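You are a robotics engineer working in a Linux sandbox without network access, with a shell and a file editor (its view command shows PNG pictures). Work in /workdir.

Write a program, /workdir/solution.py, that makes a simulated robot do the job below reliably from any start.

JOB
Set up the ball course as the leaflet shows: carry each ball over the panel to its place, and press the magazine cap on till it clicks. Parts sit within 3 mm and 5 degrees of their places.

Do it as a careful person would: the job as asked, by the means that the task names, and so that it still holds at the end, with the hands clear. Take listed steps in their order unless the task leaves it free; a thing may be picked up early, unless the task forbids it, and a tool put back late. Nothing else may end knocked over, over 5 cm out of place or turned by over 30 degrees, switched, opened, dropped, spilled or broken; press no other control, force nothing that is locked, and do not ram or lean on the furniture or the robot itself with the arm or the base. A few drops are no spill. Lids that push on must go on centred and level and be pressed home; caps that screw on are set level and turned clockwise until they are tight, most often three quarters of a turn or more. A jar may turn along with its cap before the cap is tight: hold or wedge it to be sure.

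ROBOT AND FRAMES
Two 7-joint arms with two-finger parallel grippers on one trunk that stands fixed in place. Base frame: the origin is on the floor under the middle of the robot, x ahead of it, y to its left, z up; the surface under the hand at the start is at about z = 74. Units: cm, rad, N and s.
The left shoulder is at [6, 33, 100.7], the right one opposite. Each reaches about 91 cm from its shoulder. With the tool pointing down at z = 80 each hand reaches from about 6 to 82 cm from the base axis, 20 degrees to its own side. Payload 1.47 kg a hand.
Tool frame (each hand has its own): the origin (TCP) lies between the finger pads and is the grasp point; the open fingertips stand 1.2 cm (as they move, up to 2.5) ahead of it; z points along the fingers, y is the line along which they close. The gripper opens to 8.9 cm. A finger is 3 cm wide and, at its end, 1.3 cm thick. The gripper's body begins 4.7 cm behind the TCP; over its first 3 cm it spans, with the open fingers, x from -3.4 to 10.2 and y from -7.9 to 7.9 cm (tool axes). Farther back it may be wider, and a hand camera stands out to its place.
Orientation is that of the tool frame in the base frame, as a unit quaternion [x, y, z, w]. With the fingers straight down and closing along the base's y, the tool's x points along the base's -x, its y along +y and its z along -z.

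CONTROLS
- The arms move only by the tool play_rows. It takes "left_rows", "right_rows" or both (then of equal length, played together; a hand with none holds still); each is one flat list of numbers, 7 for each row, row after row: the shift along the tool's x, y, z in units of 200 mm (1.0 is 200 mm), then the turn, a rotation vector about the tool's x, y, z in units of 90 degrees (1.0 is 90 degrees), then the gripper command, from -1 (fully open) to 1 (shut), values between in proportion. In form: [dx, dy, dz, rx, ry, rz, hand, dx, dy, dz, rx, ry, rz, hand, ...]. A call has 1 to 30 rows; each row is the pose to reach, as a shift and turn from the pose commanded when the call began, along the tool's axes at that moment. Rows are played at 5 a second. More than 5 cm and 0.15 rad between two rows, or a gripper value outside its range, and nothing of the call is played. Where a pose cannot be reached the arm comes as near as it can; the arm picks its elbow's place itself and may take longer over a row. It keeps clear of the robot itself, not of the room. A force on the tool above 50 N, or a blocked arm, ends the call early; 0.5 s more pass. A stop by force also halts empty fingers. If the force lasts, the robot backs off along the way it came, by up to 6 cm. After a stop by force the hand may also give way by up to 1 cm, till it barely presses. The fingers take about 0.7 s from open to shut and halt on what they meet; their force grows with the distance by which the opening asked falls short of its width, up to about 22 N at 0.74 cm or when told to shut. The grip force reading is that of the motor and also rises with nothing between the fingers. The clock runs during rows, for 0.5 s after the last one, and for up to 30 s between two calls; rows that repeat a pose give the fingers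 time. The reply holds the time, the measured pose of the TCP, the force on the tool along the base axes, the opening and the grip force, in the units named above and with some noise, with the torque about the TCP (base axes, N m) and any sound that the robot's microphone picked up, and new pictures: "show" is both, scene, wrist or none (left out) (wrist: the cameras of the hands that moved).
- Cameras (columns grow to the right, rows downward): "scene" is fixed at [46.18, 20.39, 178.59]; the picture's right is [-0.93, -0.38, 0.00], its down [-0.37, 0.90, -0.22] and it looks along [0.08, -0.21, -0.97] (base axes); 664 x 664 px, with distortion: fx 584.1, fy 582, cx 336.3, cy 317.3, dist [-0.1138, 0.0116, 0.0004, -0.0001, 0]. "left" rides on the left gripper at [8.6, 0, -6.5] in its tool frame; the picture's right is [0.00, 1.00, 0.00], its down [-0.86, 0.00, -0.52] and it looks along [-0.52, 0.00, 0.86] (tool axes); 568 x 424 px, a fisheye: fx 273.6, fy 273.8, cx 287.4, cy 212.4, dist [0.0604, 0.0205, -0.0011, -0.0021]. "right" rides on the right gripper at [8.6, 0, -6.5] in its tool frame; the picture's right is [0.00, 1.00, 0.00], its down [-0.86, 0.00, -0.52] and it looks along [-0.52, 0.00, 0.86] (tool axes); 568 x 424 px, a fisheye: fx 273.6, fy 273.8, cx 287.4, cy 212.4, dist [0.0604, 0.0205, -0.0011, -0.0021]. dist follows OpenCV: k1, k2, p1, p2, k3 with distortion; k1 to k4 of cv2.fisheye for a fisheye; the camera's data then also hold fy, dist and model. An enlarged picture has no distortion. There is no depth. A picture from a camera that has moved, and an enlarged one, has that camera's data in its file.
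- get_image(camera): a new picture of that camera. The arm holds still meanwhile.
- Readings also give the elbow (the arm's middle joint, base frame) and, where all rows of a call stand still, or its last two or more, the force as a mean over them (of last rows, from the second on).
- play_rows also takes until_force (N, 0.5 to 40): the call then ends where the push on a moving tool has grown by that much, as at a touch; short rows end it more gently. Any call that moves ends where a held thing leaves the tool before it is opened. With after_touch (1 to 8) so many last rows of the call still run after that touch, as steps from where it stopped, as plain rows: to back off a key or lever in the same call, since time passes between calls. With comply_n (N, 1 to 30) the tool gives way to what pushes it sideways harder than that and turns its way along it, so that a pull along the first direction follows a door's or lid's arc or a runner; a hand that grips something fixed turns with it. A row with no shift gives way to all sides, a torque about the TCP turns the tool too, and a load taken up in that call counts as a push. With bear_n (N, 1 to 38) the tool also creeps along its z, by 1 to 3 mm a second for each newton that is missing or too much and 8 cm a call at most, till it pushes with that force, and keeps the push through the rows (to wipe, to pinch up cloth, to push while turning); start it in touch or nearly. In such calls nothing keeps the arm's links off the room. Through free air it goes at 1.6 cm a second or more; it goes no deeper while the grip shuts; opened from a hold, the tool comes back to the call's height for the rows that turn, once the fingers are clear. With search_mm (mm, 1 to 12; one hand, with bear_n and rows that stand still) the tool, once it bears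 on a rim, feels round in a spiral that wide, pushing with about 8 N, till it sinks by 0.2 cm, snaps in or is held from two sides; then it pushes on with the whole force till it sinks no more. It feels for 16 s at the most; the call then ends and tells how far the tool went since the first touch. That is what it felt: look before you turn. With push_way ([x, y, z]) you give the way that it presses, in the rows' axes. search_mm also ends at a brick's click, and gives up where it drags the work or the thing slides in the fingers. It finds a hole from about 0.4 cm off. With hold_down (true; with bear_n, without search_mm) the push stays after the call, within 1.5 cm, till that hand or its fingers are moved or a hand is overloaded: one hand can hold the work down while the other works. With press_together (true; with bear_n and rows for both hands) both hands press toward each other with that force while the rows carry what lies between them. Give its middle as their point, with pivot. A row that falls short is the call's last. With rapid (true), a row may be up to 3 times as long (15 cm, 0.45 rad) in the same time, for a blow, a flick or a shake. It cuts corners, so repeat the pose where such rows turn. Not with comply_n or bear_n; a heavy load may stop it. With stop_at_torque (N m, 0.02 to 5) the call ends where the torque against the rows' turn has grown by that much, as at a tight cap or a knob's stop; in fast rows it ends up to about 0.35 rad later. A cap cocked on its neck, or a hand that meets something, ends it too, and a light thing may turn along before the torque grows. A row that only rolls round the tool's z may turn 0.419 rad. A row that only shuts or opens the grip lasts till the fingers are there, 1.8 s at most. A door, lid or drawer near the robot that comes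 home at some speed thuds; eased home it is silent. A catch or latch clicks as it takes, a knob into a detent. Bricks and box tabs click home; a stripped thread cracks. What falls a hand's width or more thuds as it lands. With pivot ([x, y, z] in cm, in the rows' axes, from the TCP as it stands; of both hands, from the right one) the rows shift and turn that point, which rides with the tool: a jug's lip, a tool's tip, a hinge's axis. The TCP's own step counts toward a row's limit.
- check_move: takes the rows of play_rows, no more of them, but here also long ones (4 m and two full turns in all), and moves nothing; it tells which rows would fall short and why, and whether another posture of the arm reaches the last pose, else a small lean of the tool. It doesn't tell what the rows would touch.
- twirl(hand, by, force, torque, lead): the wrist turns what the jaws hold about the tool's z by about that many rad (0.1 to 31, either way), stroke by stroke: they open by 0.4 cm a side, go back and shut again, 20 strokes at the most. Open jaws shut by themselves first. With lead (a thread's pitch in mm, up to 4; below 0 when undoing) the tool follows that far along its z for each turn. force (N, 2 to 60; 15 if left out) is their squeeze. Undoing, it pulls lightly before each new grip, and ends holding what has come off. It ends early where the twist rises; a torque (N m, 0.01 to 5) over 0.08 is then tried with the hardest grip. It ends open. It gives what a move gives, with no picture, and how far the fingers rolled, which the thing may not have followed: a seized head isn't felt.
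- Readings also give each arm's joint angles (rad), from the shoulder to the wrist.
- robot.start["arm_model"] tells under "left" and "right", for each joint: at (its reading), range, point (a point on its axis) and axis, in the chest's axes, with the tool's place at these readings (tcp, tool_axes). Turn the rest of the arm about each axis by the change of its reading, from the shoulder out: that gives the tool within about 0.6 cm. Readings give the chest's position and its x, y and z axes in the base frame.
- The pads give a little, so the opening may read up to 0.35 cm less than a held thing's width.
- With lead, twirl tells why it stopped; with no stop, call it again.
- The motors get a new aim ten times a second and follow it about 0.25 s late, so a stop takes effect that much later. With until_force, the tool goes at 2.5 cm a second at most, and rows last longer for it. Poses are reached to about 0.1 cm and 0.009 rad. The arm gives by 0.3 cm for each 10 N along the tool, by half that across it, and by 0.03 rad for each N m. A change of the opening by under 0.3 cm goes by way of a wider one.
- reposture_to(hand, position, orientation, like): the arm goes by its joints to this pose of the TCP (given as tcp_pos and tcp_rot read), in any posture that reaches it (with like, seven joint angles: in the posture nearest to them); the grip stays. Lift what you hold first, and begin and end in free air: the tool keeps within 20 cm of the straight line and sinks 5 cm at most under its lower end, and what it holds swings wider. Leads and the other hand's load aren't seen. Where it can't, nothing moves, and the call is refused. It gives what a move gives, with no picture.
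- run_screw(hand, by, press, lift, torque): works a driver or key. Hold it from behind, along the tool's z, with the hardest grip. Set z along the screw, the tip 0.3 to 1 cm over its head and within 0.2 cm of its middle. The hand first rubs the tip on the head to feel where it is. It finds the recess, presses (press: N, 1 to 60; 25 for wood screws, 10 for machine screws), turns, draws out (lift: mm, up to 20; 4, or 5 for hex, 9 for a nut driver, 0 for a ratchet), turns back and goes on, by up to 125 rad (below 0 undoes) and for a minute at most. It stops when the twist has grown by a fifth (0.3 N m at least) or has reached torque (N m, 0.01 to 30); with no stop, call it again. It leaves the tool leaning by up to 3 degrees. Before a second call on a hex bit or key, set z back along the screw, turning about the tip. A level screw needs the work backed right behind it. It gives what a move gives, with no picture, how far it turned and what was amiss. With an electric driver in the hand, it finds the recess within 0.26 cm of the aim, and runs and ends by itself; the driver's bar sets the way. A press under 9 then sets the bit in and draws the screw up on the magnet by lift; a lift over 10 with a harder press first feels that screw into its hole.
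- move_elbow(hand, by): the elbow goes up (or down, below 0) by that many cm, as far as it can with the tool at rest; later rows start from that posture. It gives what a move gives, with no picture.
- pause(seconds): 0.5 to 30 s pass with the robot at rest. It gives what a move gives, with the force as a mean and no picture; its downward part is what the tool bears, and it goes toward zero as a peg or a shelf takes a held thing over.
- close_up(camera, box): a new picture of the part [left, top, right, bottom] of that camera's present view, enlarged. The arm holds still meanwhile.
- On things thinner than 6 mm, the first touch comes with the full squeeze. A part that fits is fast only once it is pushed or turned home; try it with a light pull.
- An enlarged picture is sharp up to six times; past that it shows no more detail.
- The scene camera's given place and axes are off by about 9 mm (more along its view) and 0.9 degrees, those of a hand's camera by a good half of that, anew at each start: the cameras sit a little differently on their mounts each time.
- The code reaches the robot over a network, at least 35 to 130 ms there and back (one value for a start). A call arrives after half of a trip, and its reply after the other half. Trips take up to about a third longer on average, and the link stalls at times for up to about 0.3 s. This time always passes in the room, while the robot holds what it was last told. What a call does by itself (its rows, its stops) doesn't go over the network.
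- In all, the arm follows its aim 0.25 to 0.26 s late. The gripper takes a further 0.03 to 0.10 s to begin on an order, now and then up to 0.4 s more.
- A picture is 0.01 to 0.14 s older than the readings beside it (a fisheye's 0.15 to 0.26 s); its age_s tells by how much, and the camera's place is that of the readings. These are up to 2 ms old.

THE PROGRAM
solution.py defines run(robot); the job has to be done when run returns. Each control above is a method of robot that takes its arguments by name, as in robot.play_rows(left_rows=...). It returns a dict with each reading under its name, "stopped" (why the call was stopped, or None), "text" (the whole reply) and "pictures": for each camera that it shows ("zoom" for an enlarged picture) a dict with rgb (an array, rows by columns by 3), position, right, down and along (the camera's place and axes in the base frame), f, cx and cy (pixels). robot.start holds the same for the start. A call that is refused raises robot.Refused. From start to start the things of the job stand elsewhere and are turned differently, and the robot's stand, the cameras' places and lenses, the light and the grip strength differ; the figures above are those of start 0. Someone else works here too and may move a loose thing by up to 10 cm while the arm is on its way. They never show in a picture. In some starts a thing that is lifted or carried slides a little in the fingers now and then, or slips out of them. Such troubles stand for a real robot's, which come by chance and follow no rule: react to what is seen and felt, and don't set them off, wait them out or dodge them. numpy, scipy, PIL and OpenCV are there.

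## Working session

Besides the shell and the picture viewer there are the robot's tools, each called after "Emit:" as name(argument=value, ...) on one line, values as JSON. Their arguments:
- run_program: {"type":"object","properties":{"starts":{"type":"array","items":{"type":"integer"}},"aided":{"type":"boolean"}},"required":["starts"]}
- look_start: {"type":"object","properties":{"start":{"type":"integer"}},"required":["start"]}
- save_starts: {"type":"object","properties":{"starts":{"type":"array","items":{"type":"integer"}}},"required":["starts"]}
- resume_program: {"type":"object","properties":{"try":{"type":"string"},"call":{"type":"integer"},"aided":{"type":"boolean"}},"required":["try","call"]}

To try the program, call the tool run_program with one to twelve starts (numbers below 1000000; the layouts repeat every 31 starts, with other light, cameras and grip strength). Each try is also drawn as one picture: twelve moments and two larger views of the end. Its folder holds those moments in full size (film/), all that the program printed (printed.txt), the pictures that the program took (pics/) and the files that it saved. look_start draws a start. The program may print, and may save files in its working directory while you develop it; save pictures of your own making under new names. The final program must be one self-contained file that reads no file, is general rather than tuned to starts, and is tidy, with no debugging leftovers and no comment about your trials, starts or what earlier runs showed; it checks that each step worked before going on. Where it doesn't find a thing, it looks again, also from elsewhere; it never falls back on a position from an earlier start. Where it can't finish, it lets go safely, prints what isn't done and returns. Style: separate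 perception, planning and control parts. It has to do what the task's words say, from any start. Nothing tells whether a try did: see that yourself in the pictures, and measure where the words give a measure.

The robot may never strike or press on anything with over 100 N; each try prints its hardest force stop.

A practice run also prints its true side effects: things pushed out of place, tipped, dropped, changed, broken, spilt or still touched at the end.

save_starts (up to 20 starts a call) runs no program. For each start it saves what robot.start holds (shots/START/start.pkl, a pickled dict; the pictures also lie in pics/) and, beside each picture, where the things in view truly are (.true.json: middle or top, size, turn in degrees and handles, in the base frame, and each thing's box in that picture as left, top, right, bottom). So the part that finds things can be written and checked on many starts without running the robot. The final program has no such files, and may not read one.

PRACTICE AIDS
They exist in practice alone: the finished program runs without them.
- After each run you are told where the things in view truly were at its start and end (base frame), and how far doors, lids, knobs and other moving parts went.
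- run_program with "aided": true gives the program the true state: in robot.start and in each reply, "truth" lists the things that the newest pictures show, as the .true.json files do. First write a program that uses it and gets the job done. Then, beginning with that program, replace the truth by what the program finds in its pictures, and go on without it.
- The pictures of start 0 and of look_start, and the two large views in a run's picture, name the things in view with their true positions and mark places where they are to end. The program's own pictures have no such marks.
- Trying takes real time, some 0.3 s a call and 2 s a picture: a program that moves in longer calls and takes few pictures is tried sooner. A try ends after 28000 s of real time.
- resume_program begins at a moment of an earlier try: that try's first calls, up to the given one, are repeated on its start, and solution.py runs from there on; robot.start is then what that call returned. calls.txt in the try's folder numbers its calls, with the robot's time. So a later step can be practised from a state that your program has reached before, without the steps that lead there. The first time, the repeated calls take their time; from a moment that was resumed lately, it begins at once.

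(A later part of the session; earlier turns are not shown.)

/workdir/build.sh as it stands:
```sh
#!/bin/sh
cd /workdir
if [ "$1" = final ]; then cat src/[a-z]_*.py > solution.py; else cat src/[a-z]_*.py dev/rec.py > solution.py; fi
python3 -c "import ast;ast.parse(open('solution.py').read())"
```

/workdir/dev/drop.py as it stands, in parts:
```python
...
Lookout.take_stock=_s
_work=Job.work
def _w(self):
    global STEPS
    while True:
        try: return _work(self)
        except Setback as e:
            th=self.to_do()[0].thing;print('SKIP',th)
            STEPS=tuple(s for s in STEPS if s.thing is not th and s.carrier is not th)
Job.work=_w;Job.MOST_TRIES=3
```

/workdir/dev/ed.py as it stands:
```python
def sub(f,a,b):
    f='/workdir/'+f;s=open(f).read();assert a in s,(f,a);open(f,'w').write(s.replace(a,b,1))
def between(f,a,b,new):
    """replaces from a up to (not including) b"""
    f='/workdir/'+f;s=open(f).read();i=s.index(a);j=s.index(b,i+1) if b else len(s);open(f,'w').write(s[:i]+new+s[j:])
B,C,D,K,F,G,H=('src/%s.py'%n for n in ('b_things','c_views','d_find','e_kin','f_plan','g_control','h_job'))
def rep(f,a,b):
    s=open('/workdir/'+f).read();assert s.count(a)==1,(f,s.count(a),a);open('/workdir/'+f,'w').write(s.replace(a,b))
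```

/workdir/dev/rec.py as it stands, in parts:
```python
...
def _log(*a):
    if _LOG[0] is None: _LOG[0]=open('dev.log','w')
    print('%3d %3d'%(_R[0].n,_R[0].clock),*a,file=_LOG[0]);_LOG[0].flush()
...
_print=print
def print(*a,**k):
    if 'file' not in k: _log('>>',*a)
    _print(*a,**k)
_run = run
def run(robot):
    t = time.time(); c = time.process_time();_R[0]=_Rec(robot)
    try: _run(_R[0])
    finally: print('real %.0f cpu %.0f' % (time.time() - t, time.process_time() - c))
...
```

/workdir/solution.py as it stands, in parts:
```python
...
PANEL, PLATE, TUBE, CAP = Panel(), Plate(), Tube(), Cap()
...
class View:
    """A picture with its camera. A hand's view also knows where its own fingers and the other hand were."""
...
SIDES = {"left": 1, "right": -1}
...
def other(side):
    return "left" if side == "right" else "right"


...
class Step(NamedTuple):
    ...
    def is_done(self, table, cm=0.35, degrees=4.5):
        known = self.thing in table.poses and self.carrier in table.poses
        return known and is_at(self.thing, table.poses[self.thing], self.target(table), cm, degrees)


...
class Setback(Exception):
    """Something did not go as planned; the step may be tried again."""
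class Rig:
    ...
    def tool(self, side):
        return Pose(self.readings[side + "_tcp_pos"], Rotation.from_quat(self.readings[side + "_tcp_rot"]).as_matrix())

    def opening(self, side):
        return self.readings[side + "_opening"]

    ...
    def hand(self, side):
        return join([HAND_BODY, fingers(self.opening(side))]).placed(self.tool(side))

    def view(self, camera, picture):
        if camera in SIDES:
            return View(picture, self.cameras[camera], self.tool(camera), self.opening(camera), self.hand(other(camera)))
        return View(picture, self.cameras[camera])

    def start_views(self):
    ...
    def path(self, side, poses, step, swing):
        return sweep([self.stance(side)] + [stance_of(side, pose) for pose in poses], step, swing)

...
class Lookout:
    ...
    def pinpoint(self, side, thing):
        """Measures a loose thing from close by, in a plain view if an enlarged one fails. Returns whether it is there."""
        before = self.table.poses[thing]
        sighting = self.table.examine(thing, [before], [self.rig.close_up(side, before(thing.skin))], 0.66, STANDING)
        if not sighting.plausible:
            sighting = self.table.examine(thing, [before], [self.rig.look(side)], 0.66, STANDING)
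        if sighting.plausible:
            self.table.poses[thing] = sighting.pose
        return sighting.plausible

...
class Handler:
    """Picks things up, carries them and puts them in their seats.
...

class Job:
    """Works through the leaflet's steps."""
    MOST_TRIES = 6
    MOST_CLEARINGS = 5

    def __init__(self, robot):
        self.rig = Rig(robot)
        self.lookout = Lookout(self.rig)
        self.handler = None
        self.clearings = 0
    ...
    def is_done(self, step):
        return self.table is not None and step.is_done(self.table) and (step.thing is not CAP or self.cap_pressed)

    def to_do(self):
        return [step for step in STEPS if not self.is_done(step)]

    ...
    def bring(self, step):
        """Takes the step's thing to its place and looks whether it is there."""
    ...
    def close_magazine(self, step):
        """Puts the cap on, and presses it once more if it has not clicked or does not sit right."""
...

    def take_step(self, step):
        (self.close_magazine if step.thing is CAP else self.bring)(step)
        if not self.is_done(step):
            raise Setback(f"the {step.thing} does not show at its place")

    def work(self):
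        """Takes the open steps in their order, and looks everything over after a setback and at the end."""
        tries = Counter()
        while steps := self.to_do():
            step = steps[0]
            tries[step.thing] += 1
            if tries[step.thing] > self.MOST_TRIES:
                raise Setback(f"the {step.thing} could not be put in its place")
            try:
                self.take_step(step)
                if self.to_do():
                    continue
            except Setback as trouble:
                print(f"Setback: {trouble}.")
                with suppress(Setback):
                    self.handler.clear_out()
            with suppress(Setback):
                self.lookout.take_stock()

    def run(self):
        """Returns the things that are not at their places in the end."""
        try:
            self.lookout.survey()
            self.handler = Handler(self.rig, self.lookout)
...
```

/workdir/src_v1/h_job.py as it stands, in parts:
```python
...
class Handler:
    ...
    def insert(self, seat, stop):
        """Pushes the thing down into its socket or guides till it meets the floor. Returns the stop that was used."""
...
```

```bash
cd /workdir/dev; cat > /tmp/e5.py <<'EOF'
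from ed import *
rep(G,'''        if camera in SIDES:
            return View(picture, self.cameras[camera], self.tool(camera), self.opening(camera), self.hand(other(camera)))
        return View(picture, self.cameras[camera])
''','''        if camera not in SIDES:
            return View(picture, self.cameras[camera])
        return View(picture, self.cameras[camera], self.tool(camera), self.opening(camera), self.hand(other(camera)))
''')
rep(H,'''"""Measures a loose thing from close by, in a plain view if an enlarged one fails. Returns whether it is there."""''','''"""Measures a loose thing from close by, in an enlarged view or a plain one. Returns whether it is there."""''')
rep(H,'''class Job:
''','''def attempt(action, *arguments):
    """Tells whether the action went through. No trouble may keep the hands from letting go safely afterwards."""
    try:
        action(*arguments)
    except Exception as trouble:
        print(f"Setback: {trouble}.")
        return False
    return True


class Job:
''')
between(H,'    def take_step','def run(robot)','''    def take_step(self, step):
        if step.thing is CAP:
            self.close_magazine(step)
        else:
            self.bring(step)
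        if not self.is_done(step):
            raise Setback(f"the {step.thing} does not show at its place")

    def work(self):
        """Takes the open steps in their order, and looks everything over after a setback and at the end."""
        tries = Counter()
        while (steps := self.to_do()) and tries[steps[0].thing] < self.MOST_TRIES:
            tries[steps[0].thing] += 1
            if not attempt(self.take_step, steps[0]):
                attempt(self.handler.clear_out)
            elif self.to_do():
                continue
            attempt(self.lookout.take_stock)

    def run(self):
        """Returns the things that are not at their places in the end."""
        if attempt(self.lookout.survey):
            self.handler = Handler(self.rig, self.lookout)
            self.work()
        return [step.thing for step in self.to_do()]


''')
rep('dev/rec.py',"_run = run\n","""_attempt=attempt
def attempt(action,*a):
    def f(*a):
        try: action(*a)
        except Setback: raise
        except Exception:
            import traceback;_print(traceback.format_exc());_log('>> CRASH');raise
    return _attempt(f,*a)
_run = run
""")
between('dev/drop.py','_work=Job.work',None,'''_work=Job.work
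def _w(self):
    global STEPS
    while True:
        _work(self)
        if not self.to_do(): return
        th=self.to_do()[0].thing;print('SKIP',th)
        STEPS=tuple(s for s in STEPS if s.thing is not th and s.carrier is not th)
Job.work=_w;Job.MOST_TRIES=3
''')
EOF
python3 -c "import sys;sys.path.insert(0,'.');exec(open('/tmp/e5.py').read())"; cd ..; ./build.sh; echo "_ONLY=(PLATE,TUBE,CAP);_DROP=(PLATE,);STEPS=tuple(s._replace(push=1.5) if s.thing is CAP else s for s in STEPS)" >> solution.py; cat dev/lay.py >> solution.py; python3 -c "import solution"; awk 'length>120' src/*.py
```

```text
(no output)
```

Emit:
run_program(starts=[166,168,176,178], aided=true)

```text
start 166: the program ran to its end; ended at 364 s after 211 calls; force stops 0; side effects: none; picture: runs/025_start166/film.png
truly, at the start (base frame, cm): magazine tube middle [70.8, 35.3, 80.1], turned -38.0 degrees; tall ball stand middle [56.0, 1.9, 79.4], turned -118.0 degrees; short ball stand middle [57.8, 30.3, 77.4], turned -93.0 degrees; hurdle plate middle [49.5, 22.3, 79.0], turned -89.0 degrees; practice ball middle [45.2, -25.4, 75.9], turned -117.0 degrees; practice ball middle [65.0, -34.8, 75.9], turned 55.0 degrees; practice ball middle [45.4, -15.8, 75.9], turned 82.0 degrees; practice ball middle [75.0, -18.5, 75.9], turned -96.0 degrees; practice ball middle [44.8, 2.8, 75.9], turned 26.0 degrees; magazine cap middle [69.5, 44.1, 74.9], turned 50.0 degrees; ball rack middle [61.5, -18.5, 74.5], turned -90.0 degrees
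truly, at the end (base frame, cm): magazine tube middle [65.5, 21.5, 83.7], turned -48.0 degrees; tall ball stand middle [56.0, 1.9, 79.4], turned -118.0 degrees; short ball stand middle [57.8, 30.3, 77.4], turned -93.0 degrees; hurdle plate middle [65.6, 10.0, 81.2], turned -180.0 degrees; practice ball middle [45.2, -25.4, 75.9], turned -117.0 degrees; practice ball middle [65.0, -34.8, 75.9], turned 55.0 degrees; practice ball middle [45.4, -15.8, 75.9], turned 82.0 degrees; practice ball middle [75.0, -18.5, 75.9], turned -96.0 degrees; practice ball middle [44.8, 2.8, 75.9], turned 26.0 degrees; magazine cap middle [65.5, 21.5, 89.9], turned 40.0 degrees; parts rack middle [49.3, 29.3, 75.3], turned -89.0 degrees
Setback: the hurdle plate slid in the fingers.
Setback: laid down.
The ball course is set up.
real 609 cpu 112

start 168: the program ran to its end; ended at 311 s after 180 calls; force stops 0; side effects: none; picture: runs/025_start168/film.png
truly, at the start (base frame, cm): magazine tube middle [76.4, 7.8, 80.1], turned 104.0 degrees; tall ball stand middle [55.8, -23.1, 79.4], turned 100.0 degrees; short ball stand middle [58.5, 15.8, 77.4], turned -35.0 degrees; hurdle plate middle [50.1, -0.7, 79.0], turned -84.0 degrees; practice ball middle [77.8, -32.2, 75.9], turned 60.0 degrees; practice ball middle [45.6, -35.7, 75.9], turned 12.0 degrees; practice ball middle [45.9, -27.7, 75.9], turned -110.0 degrees; practice ball middle [63.7, -49.8, 75.9], turned -108.0 degrees; practice ball middle [46.2, -12.0, 75.9], turned -76.0 degrees; magazine cap middle [76.2, 19.8, 74.9], turned 128.0 degrees; parts rack middle [49.4, 6.3, 75.3], turned -84.0 degrees; ball rack middle [61.5, -38.5, 74.5], turned -90.0 degrees
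truly, at the end (base frame, cm): magazine tube middle [65.5, 1.5, 83.7], turned 94.0 degrees; tall ball stand middle [55.8, -23.1, 79.4], turned 100.0 degrees; short ball stand middle [58.5, 15.8, 77.4], turned -35.0 degrees; hurdle plate middle [65.5, -9.9, 81.2], turned 0.0 degrees; practice ball middle [77.8, -32.2, 75.9], turned 60.0 degrees; practice ball middle [45.6, -35.7, 75.9], turned 12.0 degrees; practice ball middle [45.9, -27.7, 75.9], turned -110.0 degrees; practice ball middle [63.7, -49.8, 75.9], turned -108.0 degrees; practice ball middle [46.2, -12.0, 75.9], turned -76.0 degrees; magazine cap middle [65.5, 1.5, 90.0], turned 98.0 degrees
Setback: laid down.
The ball course is set up.
real 522 cpu 82

start 176: the program ran to its end; ended at 303 s after 174 calls; force stops 0; side effects: none; picture: runs/025_start176/film.png
truly, at the start (base frame, cm): magazine tube middle [84.1, 34.8, 80.1], turned 38.0 degrees; tall ball stand middle [69.6, 20.2, 79.4], turned -21.0 degrees; short ball stand middle [74.5, 28.1, 77.4], turned -86.0 degrees; hurdle plate middle [42.7, 9.8, 79.0], turned -85.0 degrees; practice ball middle [54.7, -35.7, 75.9], turned -129.0 degrees; practice ball middle [70.5, -12.6, 75.9], turned -124.0 degrees; practice ball middle [50.2, -5.3, 75.9], turned -57.0 degrees; practice ball middle [74.3, -27.6, 75.9], turned 132.0 degrees; practice ball middle [41.5, -15.6, 75.9], turned -144.0 degrees; magazine cap middle [58.5, 30.0, 74.9], turned 89.0 degrees; ball rack middle [56.5, -23.5, 74.5], turned -90.0 degrees; parts rack middle [42.1, 16.7, 75.3], turned -85.0 degrees
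truly, at the end (base frame, cm): magazine tube middle [60.5, 16.6, 83.7], turned 15.0 degrees; tall ball stand middle [69.6, 20.2, 79.4], turned -21.0 degrees; short ball stand middle [74.5, 28.1, 77.4], turned -86.0 degrees; hurdle plate middle [60.5, 5.0, 81.2], turned 0.0 degrees; practice ball middle [54.7, -35.7, 75.9], turned -129.0 degrees; practice ball middle [70.5, -12.6, 75.9], turned -124.0 degrees; practice ball middle [50.2, -5.3, 75.9], turned -57.0 degrees; practice ball middle [74.3, -27.6, 75.9], turned 132.0 degrees; practice ball middle [41.5, -15.6, 75.9], turned -144.0 degrees; magazine cap middle [60.5, 16.6, 89.9], turned 39.0 degrees
Setback: laid down.
The ball course is set up.
real 519 cpu 85

start 178: the program ran to its end; ended at 298 s after 184 calls; force stops 0; side effects: none; picture: runs/025_start178/film.png
truly, at the start (base frame, cm): magazine tube middle [54.2, 46.9, 80.1], turned 17.0 degrees; tall ball stand middle [74.0, 28.3, 79.4], turned -46.0 degrees; short ball stand middle [44.3, 41.3, 77.4], turned 93.0 degrees; hurdle plate middle [46.9, 16.8, 79.0], turned -90.0 degrees; practice ball middle [69.8, -29.0, 75.9], turned -165.0 degrees; practice ball middle [48.6, 5.0, 75.9], turned -137.0 degrees; practice ball middle [50.9, -33.2, 75.9], turned 100.0 degrees; practice ball middle [46.3, -16.3, 75.9], turned 115.0 degrees; practice ball middle [55.4, 7.2, 75.9], turned -161.0 degrees; magazine cap middle [62.9, 40.1, 74.9], turned -136.0 degrees; parts rack middle [46.9, 23.8, 75.3], turned -90.0 degrees; ball rack middle [61.5, -18.5, 74.5], turned -90.0 degrees
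truly, at the end (base frame, cm): magazine tube middle [65.5, 21.5, 83.7], turned -12.0 degrees; tall ball stand middle [74.0, 28.3, 79.4], turned -46.0 degrees; short ball stand middle [44.3, 41.3, 77.4], turned 93.0 degrees; hurdle plate middle [65.5, 10.0, 81.2], turned 0.0 degrees; practice ball middle [69.8, -29.0, 75.9], turned -165.0 degrees; practice ball middle [48.6, 5.0, 75.9], turned -137.0 degrees; practice ball middle [50.9, -33.2, 75.9], turned 100.0 degrees; practice ball middle [46.3, -16.3, 75.9], turned 115.0 degrees; practice ball middle [55.4, 7.2, 75.9], turned -161.0 degrees; magazine cap middle [65.5, 21.5, 89.9], turned -155.0 degrees
Setback: the arm fell short of a pose.
The ball course is set up.
real 535 cpu 98
```

```bash
cd /workdir/runs; for s in 166 168 176 178; do echo == $s; sed -n '/PLAN cap/,$p' 025_start$s/dev.log | grep -v "ex hurdle\|ex tube\|ball \|ex.*stand\|rack" | tail -14 | cut -c1-170; done; grep -B12 "slid in" 025_start166/dev.log | cut -c1-170 | tail -8;  grep -B3 -A3 "fell short" 025_start178/dev.log | cut -c1-170
```

```text
== 166
176 317   watch right [46. 11. 98. 30. 61.  0.]
178 317    ex cap 2vz 0.92 0.83 [0.7 0.3 0.6] [  9. -20.  -0.] at [65.73 21.45 92.66] TERR [0.3 0.3 0.6] t1
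178 317    ex cap 2vz 0.92 0.83 [0.7 0.3 0.6] [  9. -20.   0.] at [65.73 21.45 92.66] TERR [0.3 0.3 0.6] t1
178 317   grip [0.   0.   2.56] [ 0.7  0.  -0.6] [-0. 20.  0.] open 5.49
180 321   over [-0.5 -0.1 12.5] F [-0.2 -0.6 -0.6]
181 323    call play_rows None stopped in row 10 (left hand): the force on the tool changed by as much as was asked; the 
183 323    ex cap 2vz 0.78 0.81 [-0.2  0.3 -0.3] [3. 3. 0.] at [65.51 21.5  89.12] TERR [ 0.1 -0.1  0.2] t1
183 323    ex cap 2vz 0.78 0.81 [-0.2  0.3 -0.3] [3. 3. 0.] at [65.51 21.5  89.12] TERR [ 0.1 -0.1  0.2] t1
183 323   grip [-0.02 -0.    2.59] [-0.2 -0.   0.4] [-0. -3. -0.] open 5.49
187 328    ex cap 2vz 0.89 1.00 [-0.2 -0.2  0. ] [-6.  1.  0.] at [65.49 21.45 89.12] TERR [-0.1  0.5  0.2] t0
191 340    call play_rows snap stopped in row 24 (left hand): the force on the tool changed by as much as was asked; the 
194 343    ex cap 1vz 0.85 1.00 [ 0.1 -0.1  0.6] [-13. -24.   0.] at [65.55 21.44 89.07] TERR [ 0.4 -0.5  0.7] t0
211 364    ex cap 9v 0.72 1.00 [-0.1  0.3 -0. ] [ 0.  0. -0.] at [65.54 21.46 89.07] TERR [ 0.2 -0.3  0.7] t0
211 364 >> real 609 cpu 112
== 168
146 263   watch right [ 65. -21.  98.  90.  61.   0.]
148 263    ex cap 2vz 0.89 0.80 [-0.1  0.3 -0.2] [13. 29. -0.] at [65.58  1.49 92.85] TERR [-0.  -0.1 -0.5] t0
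148 263    ex cap 2vz 0.89 0.80 [-0.1  0.3 -0.2] [13. 29. -0.] at [65.58  1.49 92.85] TERR [-0.  -0.1 -0.5] t0
148 263   grip [-0.61  0.    2.66] [-0.3  0.   0.1] [ -0. -30.   0.] open 5.47
149 266   over [-0.5  0.  11.9] F [-0.3  0.2 -0.4]
150 269    call play_rows None stopped in row 9 (left hand): the force on the tool changed by as much as was asked; the c
152 269    ex cap 2vz 0.84 0.82 [ 0.4 -0.1  0.2] [-19.  20.   0.] at [65.45  1.49 89.14] TERR [0.7 0.1 0.4] t1
152 269    ex cap 2vz 0.86 0.82 [ 0.4 -0.1  0.2] [-18.  19.   0.] at [65.45  1.49 89.14] TERR [0.7 0.1 0.4] t1
152 269   grip [-0.57  0.    2.65] [ 0.4 -0.  -0.1] [ 0. -3. -0.] open 5.47
156 273    ex cap 2vz 0.93 0.96 [ 0.   0.4 -0.6] [ 2.  4. -0.] at [65.45  1.53 89.09] TERR [ 0.5  0.3 -0.1] t0
160 286    call play_rows snap stopped in row 28 (left hand): the force on the tool changed by as much as was asked; the 
163 289    ex cap 1vz 0.84 1.00 [-0.1 -0.6  2.4] [-17. -22.   0.] at [65.47  1.47 89.23] TERR [-0.5 -0.1  1.3] t0
180 311    ex cap 9v 0.66 1.00 [ 0.1 -0.1 -0. ] [-0. -0. -0.] at [65.48  1.46 89.23] TERR [-0.4 -0.2  1.3] t0
180 311 >> real 522 cpu 82
== 176
140 257   watch right [61. -7. 94. 90. 71. -0.]
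142 257    ex cap 2vz 0.93 0.68 [0.2 0.4 0. ] [ 4. -4. -0.] at [60.4  16.41 92.92] TERR [0.1 0.1 0.2] t0
142 257    ex cap 2vz 0.93 0.68 [0.2 0.4 0. ] [ 4. -4. -0.] at [60.4  16.41 92.92] TERR [0.1 0.1 0.2] t0
142 257   grip [-0.03 -0.    2.42] [ 0.2 -0.  -0. ] [-0.  4.  0.] open 5.49
143 260   over [ 0.2  0.1 12.5] F [-0.6  0.1  0.4]
144 262    call play_rows None stopped in row 10 (left hand): the force on the tool changed by as much as was asked; the 
146 262    ex cap 2vz 0.75 0.64 [-0.3  0.2  0.2] [-2. 18. -0.] at [60.5  16.58 89.14] TERR [ 0.1 -0.1  0.4] t1
146 262    ex cap 2vz 0.75 0.64 [-0.3  0.2  0.2] [-2. 18. -0.] at [60.5  16.58 89.14] TERR [ 0.1 -0.1  0.4] t1
146 262   grip [-0.06  0.    2.4 ] [-0.3  0.  -0.2] [ -0. -18.   0.] open 5.49
150 267    ex cap 2vz 0.93 0.92 [ 0.1  0.1 -0.7] [  6. -11.  -0.] at [60.51 16.58 89.07] TERR [ 0.1 -0.2 -0.3] t0
154 279    call play_rows snap stopped in row 25 (left hand): the force on the tool changed by as much as was asked; the 
157 282    ex cap 1vz 0.88 1.00 [0.7 0.1 0.6] [-14.  -5.  -0.] at [60.55 16.53 89.04] TERR [ 0.4 -0.6  0.4] t0
174 302    ex cap 9v 0.76 1.00 [-0.4  0.1 -0. ] [-0. -0. -0.] at [60.51 16.54 89.04] TERR [ 0.  -0.5  0.4] t0
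174 302 >> real 519 cpu 85
== 178
148 252   watch right [59. -1. 94. 75. 71.  0.]
150 252    ex cap 2vz 0.96 0.37 [-0.2  0.1 -0.2] [ 4.  1. -0.] at [65.21 21.2  92.37] TERR [-0.8 -0.1 -0.3] t0
150 252    ex cap 2vz 0.96 0.37 [-0.2  0.1 -0.2] [ 4.  1. -0.] at [65.21 21.2  92.37] TERR [-0.8 -0.1 -0.3] t0
150 252   grip [-0.08  0.    2.65] [-0.2  0.   0.2] [ 0. -2. -0.] open 5.47
153 257   over [ 0.1  0.5 12.2] F [0.3 0.1 0.3]
154 259    call play_rows None stopped in row 10 (left hand): the force on the tool changed by as much as was asked; the 
156 259    ex cap 2vz 0.71 0.42 [0.5 0.2 0.4] [  3. -13.  -0.] at [65.63 21.66 89.22] TERR [0.2 0.5 0.2] t1
156 259    ex cap 2vz 0.73 0.42 [0.5 0.2 0.4] [  5. -13.   0.] at [65.63 21.66 89.22] TERR [0.2 0.5 0.2] t1
156 259   grip [-0.03  0.    2.61] [ 0.4  0.  -0.4] [-0. 12.  0.] open 5.47
160 263    ex cap 2vz 0.90 0.97 [-1.6 -1.7 -1.1] [12. 25.  0.] at [65.47 21.47 89.11] TERR [-0.2 -0.5  0.1] t0
164 275    call play_rows snap stopped in row 24 (left hand): the force on the tool changed by as much as was asked; the 
167 277    ex cap 1vz 0.87 1.00 [ 0.3 -0.2  0.8] [-15.  -3.  -0.] at [65.52 21.51 89.07] TERR [0.2 0.3 0.7] t0
184 297    ex cap 9v 0.75 1.00 [0.1 0.2 0. ] [0. 0. 0.] at [65.53 21.53 89.07] TERR [0.2 0.4 0.7] t0
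184 297 >> real 535 cpu 98
 28  51    ex hurdle plate 1v 0.99 0.90 [ 0.2 -0.7 -0. ] [-0.  0.  1.] at [49.49 22.19 74.8 ] TERR [-0.1 -1.1  0.5] t0
 28  51    ex tube 1v 0.83 1.18 [ 1.  -0.6 -0. ] [ 0. -0. -0.] at [70.97 35.29 74.  ] TERR [ 1.7 -0.2 -0. ] t0
 30  54    ex hurdle plate 1vz 0.88 0.90 [-0.6  0.3 -0.2] [-6. -0. -3.] at [49.43 22.23 74.78] TERR [-0.7 -0.5  0.3] t0
 34  62    TRUE slide hurdle plate [-0.1 -0.  21.3] tilt 0 at [49.5, 22.3, 79.8] open 0.64
 35  62    ex hurdle plate 1vz 0.70 0.85 [  0.4   0.5 -15.3] [-3.  0. -8.] at [49.54 22.34 76.15] TERR [0.3 0.7 6. ] t0
 35  62    ex hurdle plate 1vz 0.95 0.86 [  0.    0.9 -22.6] [ 9. -1.  0.] at [49.5  22.38 75.42] TERR [-0.1  0.6 -1.3] t0
 35  62   grip [-0.16 -0.   10.18] [-1.1 -0.  22.6] [ 0. -9. -0.] open 0.64
 35  62 >> Setback: the hurdle plate slid in the fingers.
 36  64    ex hurdle plate 1vz 0.95 0.97 [ 0.3  1.7 -0.6] [20. -2. -0.] at [46.78 16.98 77.68] TERR [-0.2  1.7 -0.7] t0
 36  64    ex hurdle plate 1vz 0.95 0.97 [ 0.3  1.7 -0.6] [20. -2. -0.] at [46.78 16.98 77.68] TERR [-0.2  1.7 -0.7] t0
 36  64   grip [-0.27  0.    8.09] [-1.7 -0.   0.6] [  0. -20.  -0.] open 0.59
 39  73 >> Setback: the arm fell short of a pose.
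 40  79    TRUE slide hurdle plate [ 0.8 -0.3  6.5] tilt 1 at [46.8, 17.0, 83.5] open 0.59
 42  82   watch right [25. 11. 91. 15. 71. -0.]
 44  82    ex hurdle plate 2vz 0.55 1.02 [ 0.3 -1.8 -7.7] [-29.  -1.  -1.] at [46.75 17.03 79.01] TERR [-0.3  0.2 -1.4] t1
```

```bash
cd /workdir; ./build.sh; echo "_ONLY=PARTS;_DROP=(SHORT_STAND,TALL_STAND);_ROWS=(6,16);_GAPE=2.0" >> solution.py; cat dev/drop.py >> solution.py; python3 -c "import solution"
```

```text
(no output)
```

Emit:
run_program(starts=[162,163,165,167,169,170,171,172], aided=true)

```text
start 162: the program ran to its end; ended at 625 s after 357 calls; force stops 0; side effects: bc short on the floor; bc orange on the floor; picture: runs/026_start162/film.png
truly, at the start (base frame, cm): magazine tube middle [66.3, -4.3, 80.1], turned 176.0 degrees; tall ball stand middle [43.7, 33.8, 79.4], turned -93.0 degrees; short ball stand middle [38.3, -10.5, 77.4], turned 5.0 degrees; hurdle plate middle [41.1, 3.4, 79.0], turned -94.0 degrees; practice ball middle [37.0, -22.8, 75.9], turned 6.0 degrees; practice ball middle [50.3, -43.1, 75.9], turned -155.0 degrees; practice ball middle [67.0, -27.4, 75.9], turned -133.0 degrees; practice ball middle [41.8, -46.6, 75.9], turned -158.0 degrees; practice ball middle [45.0, -18.5, 75.9], turned 144.0 degrees; magazine cap middle [64.6, 15.0, 74.9], turned 64.0 degrees; parts rack middle [41.5, 10.4, 75.3], turned -94.0 degrees; ball rack middle [51.5, -33.5, 74.5], turned -90.0 degrees
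truly, at the end (base frame, cm): magazine tube middle [55.5, 6.5, 83.7], turned -164.0 degrees; tall ball stand middle [59.5, -16.0, 82.8], turned -137.0 degrees; hurdle plate middle [55.6, -5.0, 81.2], turned -180.0 degrees; practice ball middle [55.4, 6.4, 79.5], turned 16.0 degrees; practice ball middle [55.5, 6.7, 83.3], turned -47.0 degrees; practice ball middle [55.4, 6.4, 87.1], turned -115.0 degrees; practice ball middle [59.5, -16.0, 89.6], turned -129.0 degrees; practice ball middle [35.3, -82.5, 1.9], turned -74.0 degrees; magazine cap middle [55.5, 6.5, 89.9], turned 14.0 degrees; ball rack middle [51.5, -33.5, 74.5], turned -90.0 degrees
Setback: the short stand slipped out of the fingers.
Setback: the short stand was not found.
Setback: the short stand was not found.
SKIP short stand
Setback: the tall stand slipped out of the fingers.
The ball course is set up.
real 1082 cpu 186

start 163: the program ran to its end; ended at 688 s after 399 calls; force stops 0; side effects: none; picture: runs/026_start163/film.png
truly, at the start (base frame, cm): magazine tube middle [61.1, 23.3, 80.1], turned 141.0 degrees; tall ball stand middle [33.8, 4.0, 79.4], turned -39.0 degrees; short ball stand middle [45.9, 6.5, 77.4], turned -176.0 degrees; hurdle plate middle [39.0, 3.0, 79.0], turned -90.0 degrees; practice ball middle [41.9, -17.5, 75.9], turned -174.0 degrees; practice ball middle [62.5, -30.2, 76.4], turned 120.0 degrees; practice ball middle [51.9, -49.9, 75.9], turned -100.0 degrees; practice ball middle [43.2, -8.7, 75.9], turned 84.0 degrees; practice ball middle [69.7, -16.3, 75.9], turned -140.0 degrees; magazine cap middle [69.4, 6.1, 74.9], turned 118.0 degrees; parts rack middle [39.0, 10.0, 75.3], turned -90.0 degrees; ball rack middle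 [52.3, -32.8, 74.5], turned -92.0 degrees; leaflet middle [85.0, -2.5, 87.3], turned -90.0 degrees
truly, at the end (base frame, cm): magazine tube middle [55.5, 6.5, 83.7], turned 120.0 degrees; tall ball stand middle [18.6, 1.5, 10.0], turned 132.0 degrees; short ball stand middle [51.5, -16.0, 80.8], turned -90.0 degrees; hurdle plate middle [55.6, -5.0, 81.2], turned 180.0 degrees; practice ball middle [55.5, 6.6, 79.5], turned -145.0 degrees; practice ball middle [55.5, 6.3, 83.3], turned 162.0 degrees; practice ball middle [55.5, 6.6, 87.1], turned -31.0 degrees; practice ball middle [44.7, -21.2, 75.9], turned -22.0 degrees; practice ball middle [51.5, -16.0, 85.6], turned 170.0 degrees; magazine cap middle [55.5, 6.5, 89.9], turned 138.0 degrees; ball rack middle [52.3, -32.8, 74.5], turned -92.0 degrees
Setback: the short stand slipped out of the fingers.
Traceback (most recent call last):
  File "solution.py", line 2262, in f
    try: action(*a)
         ~~~~~~^^^^
  File "solution.py", line 2148, in take_step
    self.bring(step)
    ~~~~~~~~~~^^^^^^
  File "solution.py", line 2124, in bring
    stop = handler.take_fallen_plate(seat) if fallen_plate else handler.take(seat)
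                                                                ~~~~~~~~~~~~^^^^^^
  File "solution.py", line 1918, in take
    plan = self.approach(seat)
  File "solution.py", line 1897, in approach
    plan, planned_at = self.set_out(seat), table.poses[thing]
                       ~~~~~~~~~~~~^^^^^^
  File "solution.py", line 1878, in set_out
    plan = plan_transfer(self.table, seat, self.refused)
  File "solution.py", line 2224, in g
    out=f(*a,**k);t=fmt(out,*a,**k)
  File "solution.py", line 1346, in plan_transfer
    thing, start = seat.thing, table.poses[seat.thing]
                               ~~~~~~~~~~~^^^^^^^^^^^^
KeyError: short stand

Setback: short stand.
Setback: the tall stand slipped out of the fingers.
Setback: the tall stand was not found.
Setback: the tall stand was not found.
SKIP tall stand
The ball course is set up.
real 1240 cpu 219

start 165: the program ran to its end; ended at 847 s after 401 calls; force stops 0; side effects: none; picture: runs/026_start165/film.png
truly, at the start (base frame, cm): magazine tube middle [72.0, 34.8, 80.1], turned 31.0 degrees; tall ball stand middle [49.1, 7.8, 79.4], turned -16.0 degrees; short ball stand middle [47.5, -8.0, 77.4], turned 130.0 degrees; hurdle plate middle [41.0, 7.9, 79.0], turned -98.0 degrees; practice ball middle [62.3, -34.6, 75.9], turned -136.0 degrees; practice ball middle [37.6, -3.1, 75.9], turned 37.0 degrees; practice ball middle [41.3, -18.8, 75.9], turned -46.0 degrees; practice ball middle [62.2, -14.4, 75.9], turned -17.0 degrees; practice ball middle [69.3, -26.2, 75.9], turned -71.0 degrees; magazine cap middle [52.6, 36.6, 74.9], turned 168.0 degrees; parts rack middle [42.0, 14.9, 75.3], turned -98.0 degrees; ball rack middle [56.5, -23.5, 74.5], turned -90.0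 degrees
truly, at the end (base frame, cm): magazine tube middle [60.5, 16.5, 83.7], turned 12.0 degrees; tall ball stand middle [64.5, -6.0, 82.8], turned -137.0 degrees; short ball stand middle [56.5, -6.0, 80.8], turned 154.0 degrees; hurdle plate middle [60.6, 5.0, 81.2], turned 0.0 degrees; practice ball middle [60.3, 16.5, 79.5], turned -34.0 degrees; practice ball middle [60.6, 16.6, 83.3], turned 71.0 degrees; practice ball middle [64.5, -6.0, 89.6], turned 104.0 degrees; practice ball middle [56.5, -6.0, 85.6], turned -31.0 degrees; magazine cap middle [60.5, 16.5, 89.9], turned 148.0 degrees
Setback: the short stand slipped out of the fingers.
Setback: the tall stand slipped out of the fingers.
The ball course is set up.
real 1508 cpu 381

start 167: the program ran to its end; ended at 1163 s after 689 calls; force stops 0; side effects: none; picture: runs/026_start167/film.png
truly, at the start (base frame, cm): magazine tube middle [60.6, 40.4, 80.1], turned 102.0 degrees; tall ball stand middle [69.4, 11.6, 79.4], turned 93.0 degrees; short ball stand middle [54.8, 32.6, 77.4], turned -112.0 degrees; hurdle plate middle [44.3, 10.2, 79.0], turned -88.0 degrees; practice ball middle [65.0, -29.9, 76.4], turned -72.0 degrees; practice ball middle [40.2, -26.7, 75.9], turned -59.0 degrees; practice ball middle [40.6, -4.0, 75.9], turned 92.0 degrees; practice ball middle [50.3, -2.6, 75.9], turned 127.0 degrees; practice ball middle [48.6, -19.3, 75.9], turned 133.0 degrees; magazine cap middle [81.7, 21.4, 74.9], turned -155.0 degrees; parts rack middle [44.1, 17.2, 75.3], turned -88.0 degrees; ball rack middle [54.9, -31.6, 74.5], turned -91.0 degrees
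truly, at the end (base frame, cm): magazine tube middle [60.5, 11.6, 83.7], turned 70.0 degrees; tall ball stand middle [64.5, -11.0, 82.8], turned -71.0 degrees; short ball stand middle [56.5, -11.0, 80.8], turned -74.0 degrees; hurdle plate middle [60.5, 0.0, 81.2], turned -180.0 degrees; practice ball middle [60.4, 11.6, 79.5], turned -34.0 degrees; practice ball middle [60.7, 11.5, 83.3], turned -32.0 degrees; practice ball middle [60.4, 11.6, 87.1], turned 121.0 degrees; practice ball middle [64.5, -11.0, 89.6], turned 157.0 degrees; practice ball middle [56.5, -11.0, 85.6], turned 163.0 degrees; magazine cap middle [70.0, 33.0, 74.9], turned 53.0 degrees
Setback: the hurdle plate slipped out of the fingers.
Setback: the cap slipped out of the fingers.
Setback: the cap did not go in.
Setback: the cap did not go in.
SKIP cap
Setback: the short stand slipped out of the fingers.
Setback: the tall stand slipped out of the fingers.
Setback: the tall stand slipped out of the fingers.
The ball course is set up.
real 1936 cpu 303

start 169: the program ran to its end; ended at 698 s after 450 calls; force stops 0; side effects: none; picture: runs/026_start169/film.png
truly, at the start (base frame, cm): magazine tube middle [71.7, 15.5, 80.1], turned -25.0 degrees; tall ball stand middle [51.3, -2.3, 79.4], turned 178.0 degrees; short ball stand middle [53.7, 29.2, 77.4], turned -149.0 degrees; hurdle plate middle [40.9, 9.2, 79.0], turned -93.0 degrees; practice ball middle [47.1, -9.8, 75.9], turned -130.0 degrees; practice ball middle [70.7, 4.4, 75.9], turned 59.0 degrees; practice ball middle [61.5, -37.6, 75.9], turned -29.0 degrees; practice ball middle [40.9, -20.2, 75.9], turned -108.0 degrees; practice ball middle [44.6, -3.1, 75.9], turned -159.0 degrees; magazine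 cap middle [62.5, 36.5, 74.9], turned -142.0 degrees; parts rack middle [41.2, 16.2, 75.3], turned -93.0 degrees; ball rack middle [56.5, -23.5, 74.5], turned -90.0 degrees
truly, at the end (base frame, cm): magazine tube middle [60.5, 16.5, 83.7], turned -25.0 degrees; tall ball stand middle [64.5, -6.0, 82.8], turned 46.0 degrees; short ball stand middle [56.5, -6.0, 80.8], turned 10.0 degrees; hurdle plate middle [60.5, 5.0, 81.2], turned 0.0 degrees; practice ball middle [60.5, 16.4, 79.5], turned -54.0 degrees; practice ball middle [60.5, 16.6, 83.3], turned 96.0 degrees; practice ball middle [64.5, -6.0, 89.6], turned -107.0 degrees; practice ball middle [56.5, -6.0, 85.6], turned -179.0 degrees; magazine cap middle [60.5, 16.5, 89.9], turned 158.0 degrees
Setback: the short stand slipped out of the fingers.
Setback: the tall stand slipped out of the fingers.
Traceback (most recent call last):
  File "solution.py", line 2262, in f
    try: action(*a)
         ~~~~~~^^^^
  File "solution.py", line 2148, in take_step
    self.bring(step)
    ~~~~~~~~~~^^^^^^
  File "solution.py", line 2124, in bring
    stop = handler.take_fallen_plate(seat) if fallen_plate else handler.take(seat)
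                                                                ~~~~~~~~~~~~^^^^^^
  File "solution.py", line 1918, in take
    plan = self.approach(seat)
  File "solution.py", line 1897, in approach
    plan, planned_at = self.set_out(seat), table.poses[thing]
                       ~~~~~~~~~~~~^^^^^^
  File "solution.py", line 1878, in set_out
    plan = plan_transfer(self.table, seat, self.refused)
  File "solution.py", line 2224, in g
    out=f(*a,**k);t=fmt(out,*a,**k)
  File "solution.py", line 1346, in plan_transfer
    thing, start = seat.thing, table.poses[seat.thing]
                               ~~~~~~~~~~~^^^^^^^^^^^^
KeyError: tall stand

Setback: tall stand.
The ball course is set up.
real 1171 cpu 152

start 170: the program ran to its end; ended at 596 s after 377 calls; force stops 0; side effects: none; picture: runs/026_start170/film.png
truly, at the start (base frame, cm): magazine tube middle [79.5, 5.1, 80.1], turned 67.0 degrees; tall ball stand middle [50.3, 43.4, 79.4], turned -131.0 degrees; short ball stand middle [43.7, 20.9, 75.5], turned 53.0 degrees; hurdle plate middle [52.5, 4.8, 79.0], turned -81.0 degrees; practice ball middle [46.0, -26.4, 75.9], turned 153.0 degrees; practice ball middle [55.5, -12.1, 75.9], turned -22.0 degrees; practice ball middle [78.0, -11.2, 75.9], turned 150.0 degrees; practice ball middle [46.9, -16.6, 75.9], turned -73.0 degrees; practice ball middle [47.6, -5.8, 75.9], turned -168.0 degrees; magazine cap middle [60.8, 31.5, 74.9], turned 40.0 degrees; parts rack middle [51.4, 11.7, 75.3], turned -81.0 degrees; ball rack middle [61.5, -23.5, 74.5], turned -90.0 degrees
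truly, at the end (base frame, cm): 
Setback: the short stand slipped out of the fingers.
Setback: the short stand is no longer where it was.
Setback: the short stand was not found.
SKIP short stand
Setback: the tall stand slipped out of the fingers.
The ball course is set up.
real 1159 cpu 184

start 171: the program ran to its end; ended at 581 s after 356 calls; force stops 0; side effects: none; picture: runs/026_start171/film.png
truly, at the start (base frame, cm): magazine tube middle [41.6, 34.1, 80.1], turned -174.0 degrees; tall ball stand middle [53.0, 30.7, 79.4], turned 55.0 degrees; short ball stand middle [69.7, 9.8, 77.4], turned 79.0 degrees; hurdle plate middle [37.6, 4.9, 79.0], turned -101.0 degrees; practice ball middle [44.3, -16.4, 75.9], turned 54.0 degrees; practice ball middle [46.1, -31.1, 76.4], turned -89.0 degrees; practice ball middle [70.8, -4.4, 75.9], turned 171.0 degrees; practice ball middle [37.0, -6.2, 75.9], turned 92.0 degrees; practice ball middle [69.3, -11.8, 75.9], turned -171.0 degrees; magazine cap middle [49.5, 22.3, 74.9], turned 20.0 degrees; parts rack middle [39.0, 11.7, 75.3], turned -101.0 degrees; ball rack middle [55.2, -31.0, 74.5], turned -94.0 degrees
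truly, at the end (base frame, cm): magazine tube middle [55.5, 11.5, 83.7], turned 156.0 degrees; tall ball stand middle [59.5, -11.0, 82.8], turned 22.0 degrees; short ball stand middle [51.5, -11.0, 80.8], turned 93.0 degrees; hurdle plate middle [55.6, 0.0, 81.2], turned -180.0 degrees; practice ball middle [55.5, 11.6, 79.5], turned 83.0 degrees; practice ball middle [55.4, 11.4, 83.3], turned -43.0 degrees; practice ball middle [59.5, -11.0, 89.6], turned 73.0 degrees; practice ball middle [51.5, -11.0, 85.6], turned -171.0 degrees; magazine cap middle [55.5, 11.5, 89.9], turned 79.0 degrees
Setback: the short stand slipped out of the fingers.
Setback: the tall stand slipped out of the fingers.
The ball course is set up.
real 974 cpu 138

start 172: the program ran to its end; ended at 737 s after 445 calls; force stops 1, the hardest at 50 N; side effects: none; picture: runs/026_start172/film.png
truly, at the start (base frame, cm): magazine tube middle [60.5, 39.0, 80.1], turned -169.0 degrees; tall ball stand middle [38.2, 33.6, 79.4], turned -175.0 degrees; short ball stand middle [56.5, 24.1, 77.4], turned -146.0 degrees; hurdle plate middle [26.3, 18.5, 79.0], turned -100.0 degrees; practice ball middle [42.5, -4.6, 75.9], turned -117.0 degrees; practice ball middle [32.6, 1.5, 75.9], turned -95.0 degrees; practice ball middle [56.0, 3.7, 75.9], turned 96.0 degrees; practice ball middle [38.9, -24.5, 75.9], turned -141.0 degrees; practice ball middle [29.4, -27.6, 75.9], turned -98.0 degrees; magazine cap middle [49.3, 46.2, 74.9], turned -49.0 degrees; ball rack middle [41.5, -13.5, 74.5], turned -90.0 degrees; parts rack middle [27.5, 25.4, 75.3], turned -100.0 degrees; leaflet middle [74.9, 10.2, 87.3], turned -88.0 degrees; ring binder middle [67.5, -42.0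, 89.9], turned -90.0 degrees
truly, at the end (base frame, cm): magazine tube middle [45.5, 26.5, 83.7], turned 171.0 degrees; tall ball stand middle [49.5, 4.0, 82.8], turned 111.0 degrees; short ball stand middle [50.5, 43.8, 75.5], turned 47.0 degrees; hurdle plate middle [45.5, 15.0, 81.2], turned 0.0 degrees; practice ball middle [45.3, 26.6, 79.5], turned -39.0 degrees; practice ball middle [45.4, 26.7, 83.3], turned -77.0 degrees; practice ball middle [45.5, 26.4, 87.1], turned 93.0 degrees; practice ball middle [49.5, 4.0, 89.6], turned 179.0 degrees; practice ball middle [29.4, -27.6, 75.9], turned -98.0 degrees; magazine cap middle [45.5, 26.5, 89.9], turned -80.0 degrees; parts rack middle [27.5, 25.4, 75.3], turned -100.0 degrees; ring binder middle [67.5, -42.0, 89.9], turned -90.0 degrees
Setback: the short stand slipped out of the fingers.
Setback: the fingers met something on their way to the short stand.
Traceback (most recent call last):
  File "solution.py", line 2262, in f
    try: action(*a)
         ~~~~~~^^^^
  File "solution.py", line 2148, in take_step
    self.bring(step)
    ~~~~~~~~~~^^^^^^
  File "solution.py", line 2124, in bring
    stop = handler.take_fallen_plate(seat) if fallen_plate else handler.take(seat)
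                                                                ~~~~~~~~~~~~^^^^^^
  File "solution.py", line 1918, in take
    plan = self.approach(seat)
  File "solution.py", line 1897, in approach
    plan, planned_at = self.set_out(seat), table.poses[thing]
                       ~~~~~~~~~~~~^^^^^^
  File "solution.py", line 1878, in set_out
    plan = plan_transfer(self.table, seat, self.refused)
  File "solution.py", line 2224, in g
    out=f(*a,**k);t=fmt(out,*a,**k)
  File "solution.py", line 1346, in plan_transfer
    thing, start = seat.thing, table.poses[seat.thing]
                               ~~~~~~~~~~~^^^^^^^^^^^^
KeyError: short stand

Setback: short stand.
SKIP short stand
Setback: the tall stand slipped out of the fingers.
Setback: the tall stand slipped out of the fingers.
The ball course is set up.
real 1254 cpu 207
```

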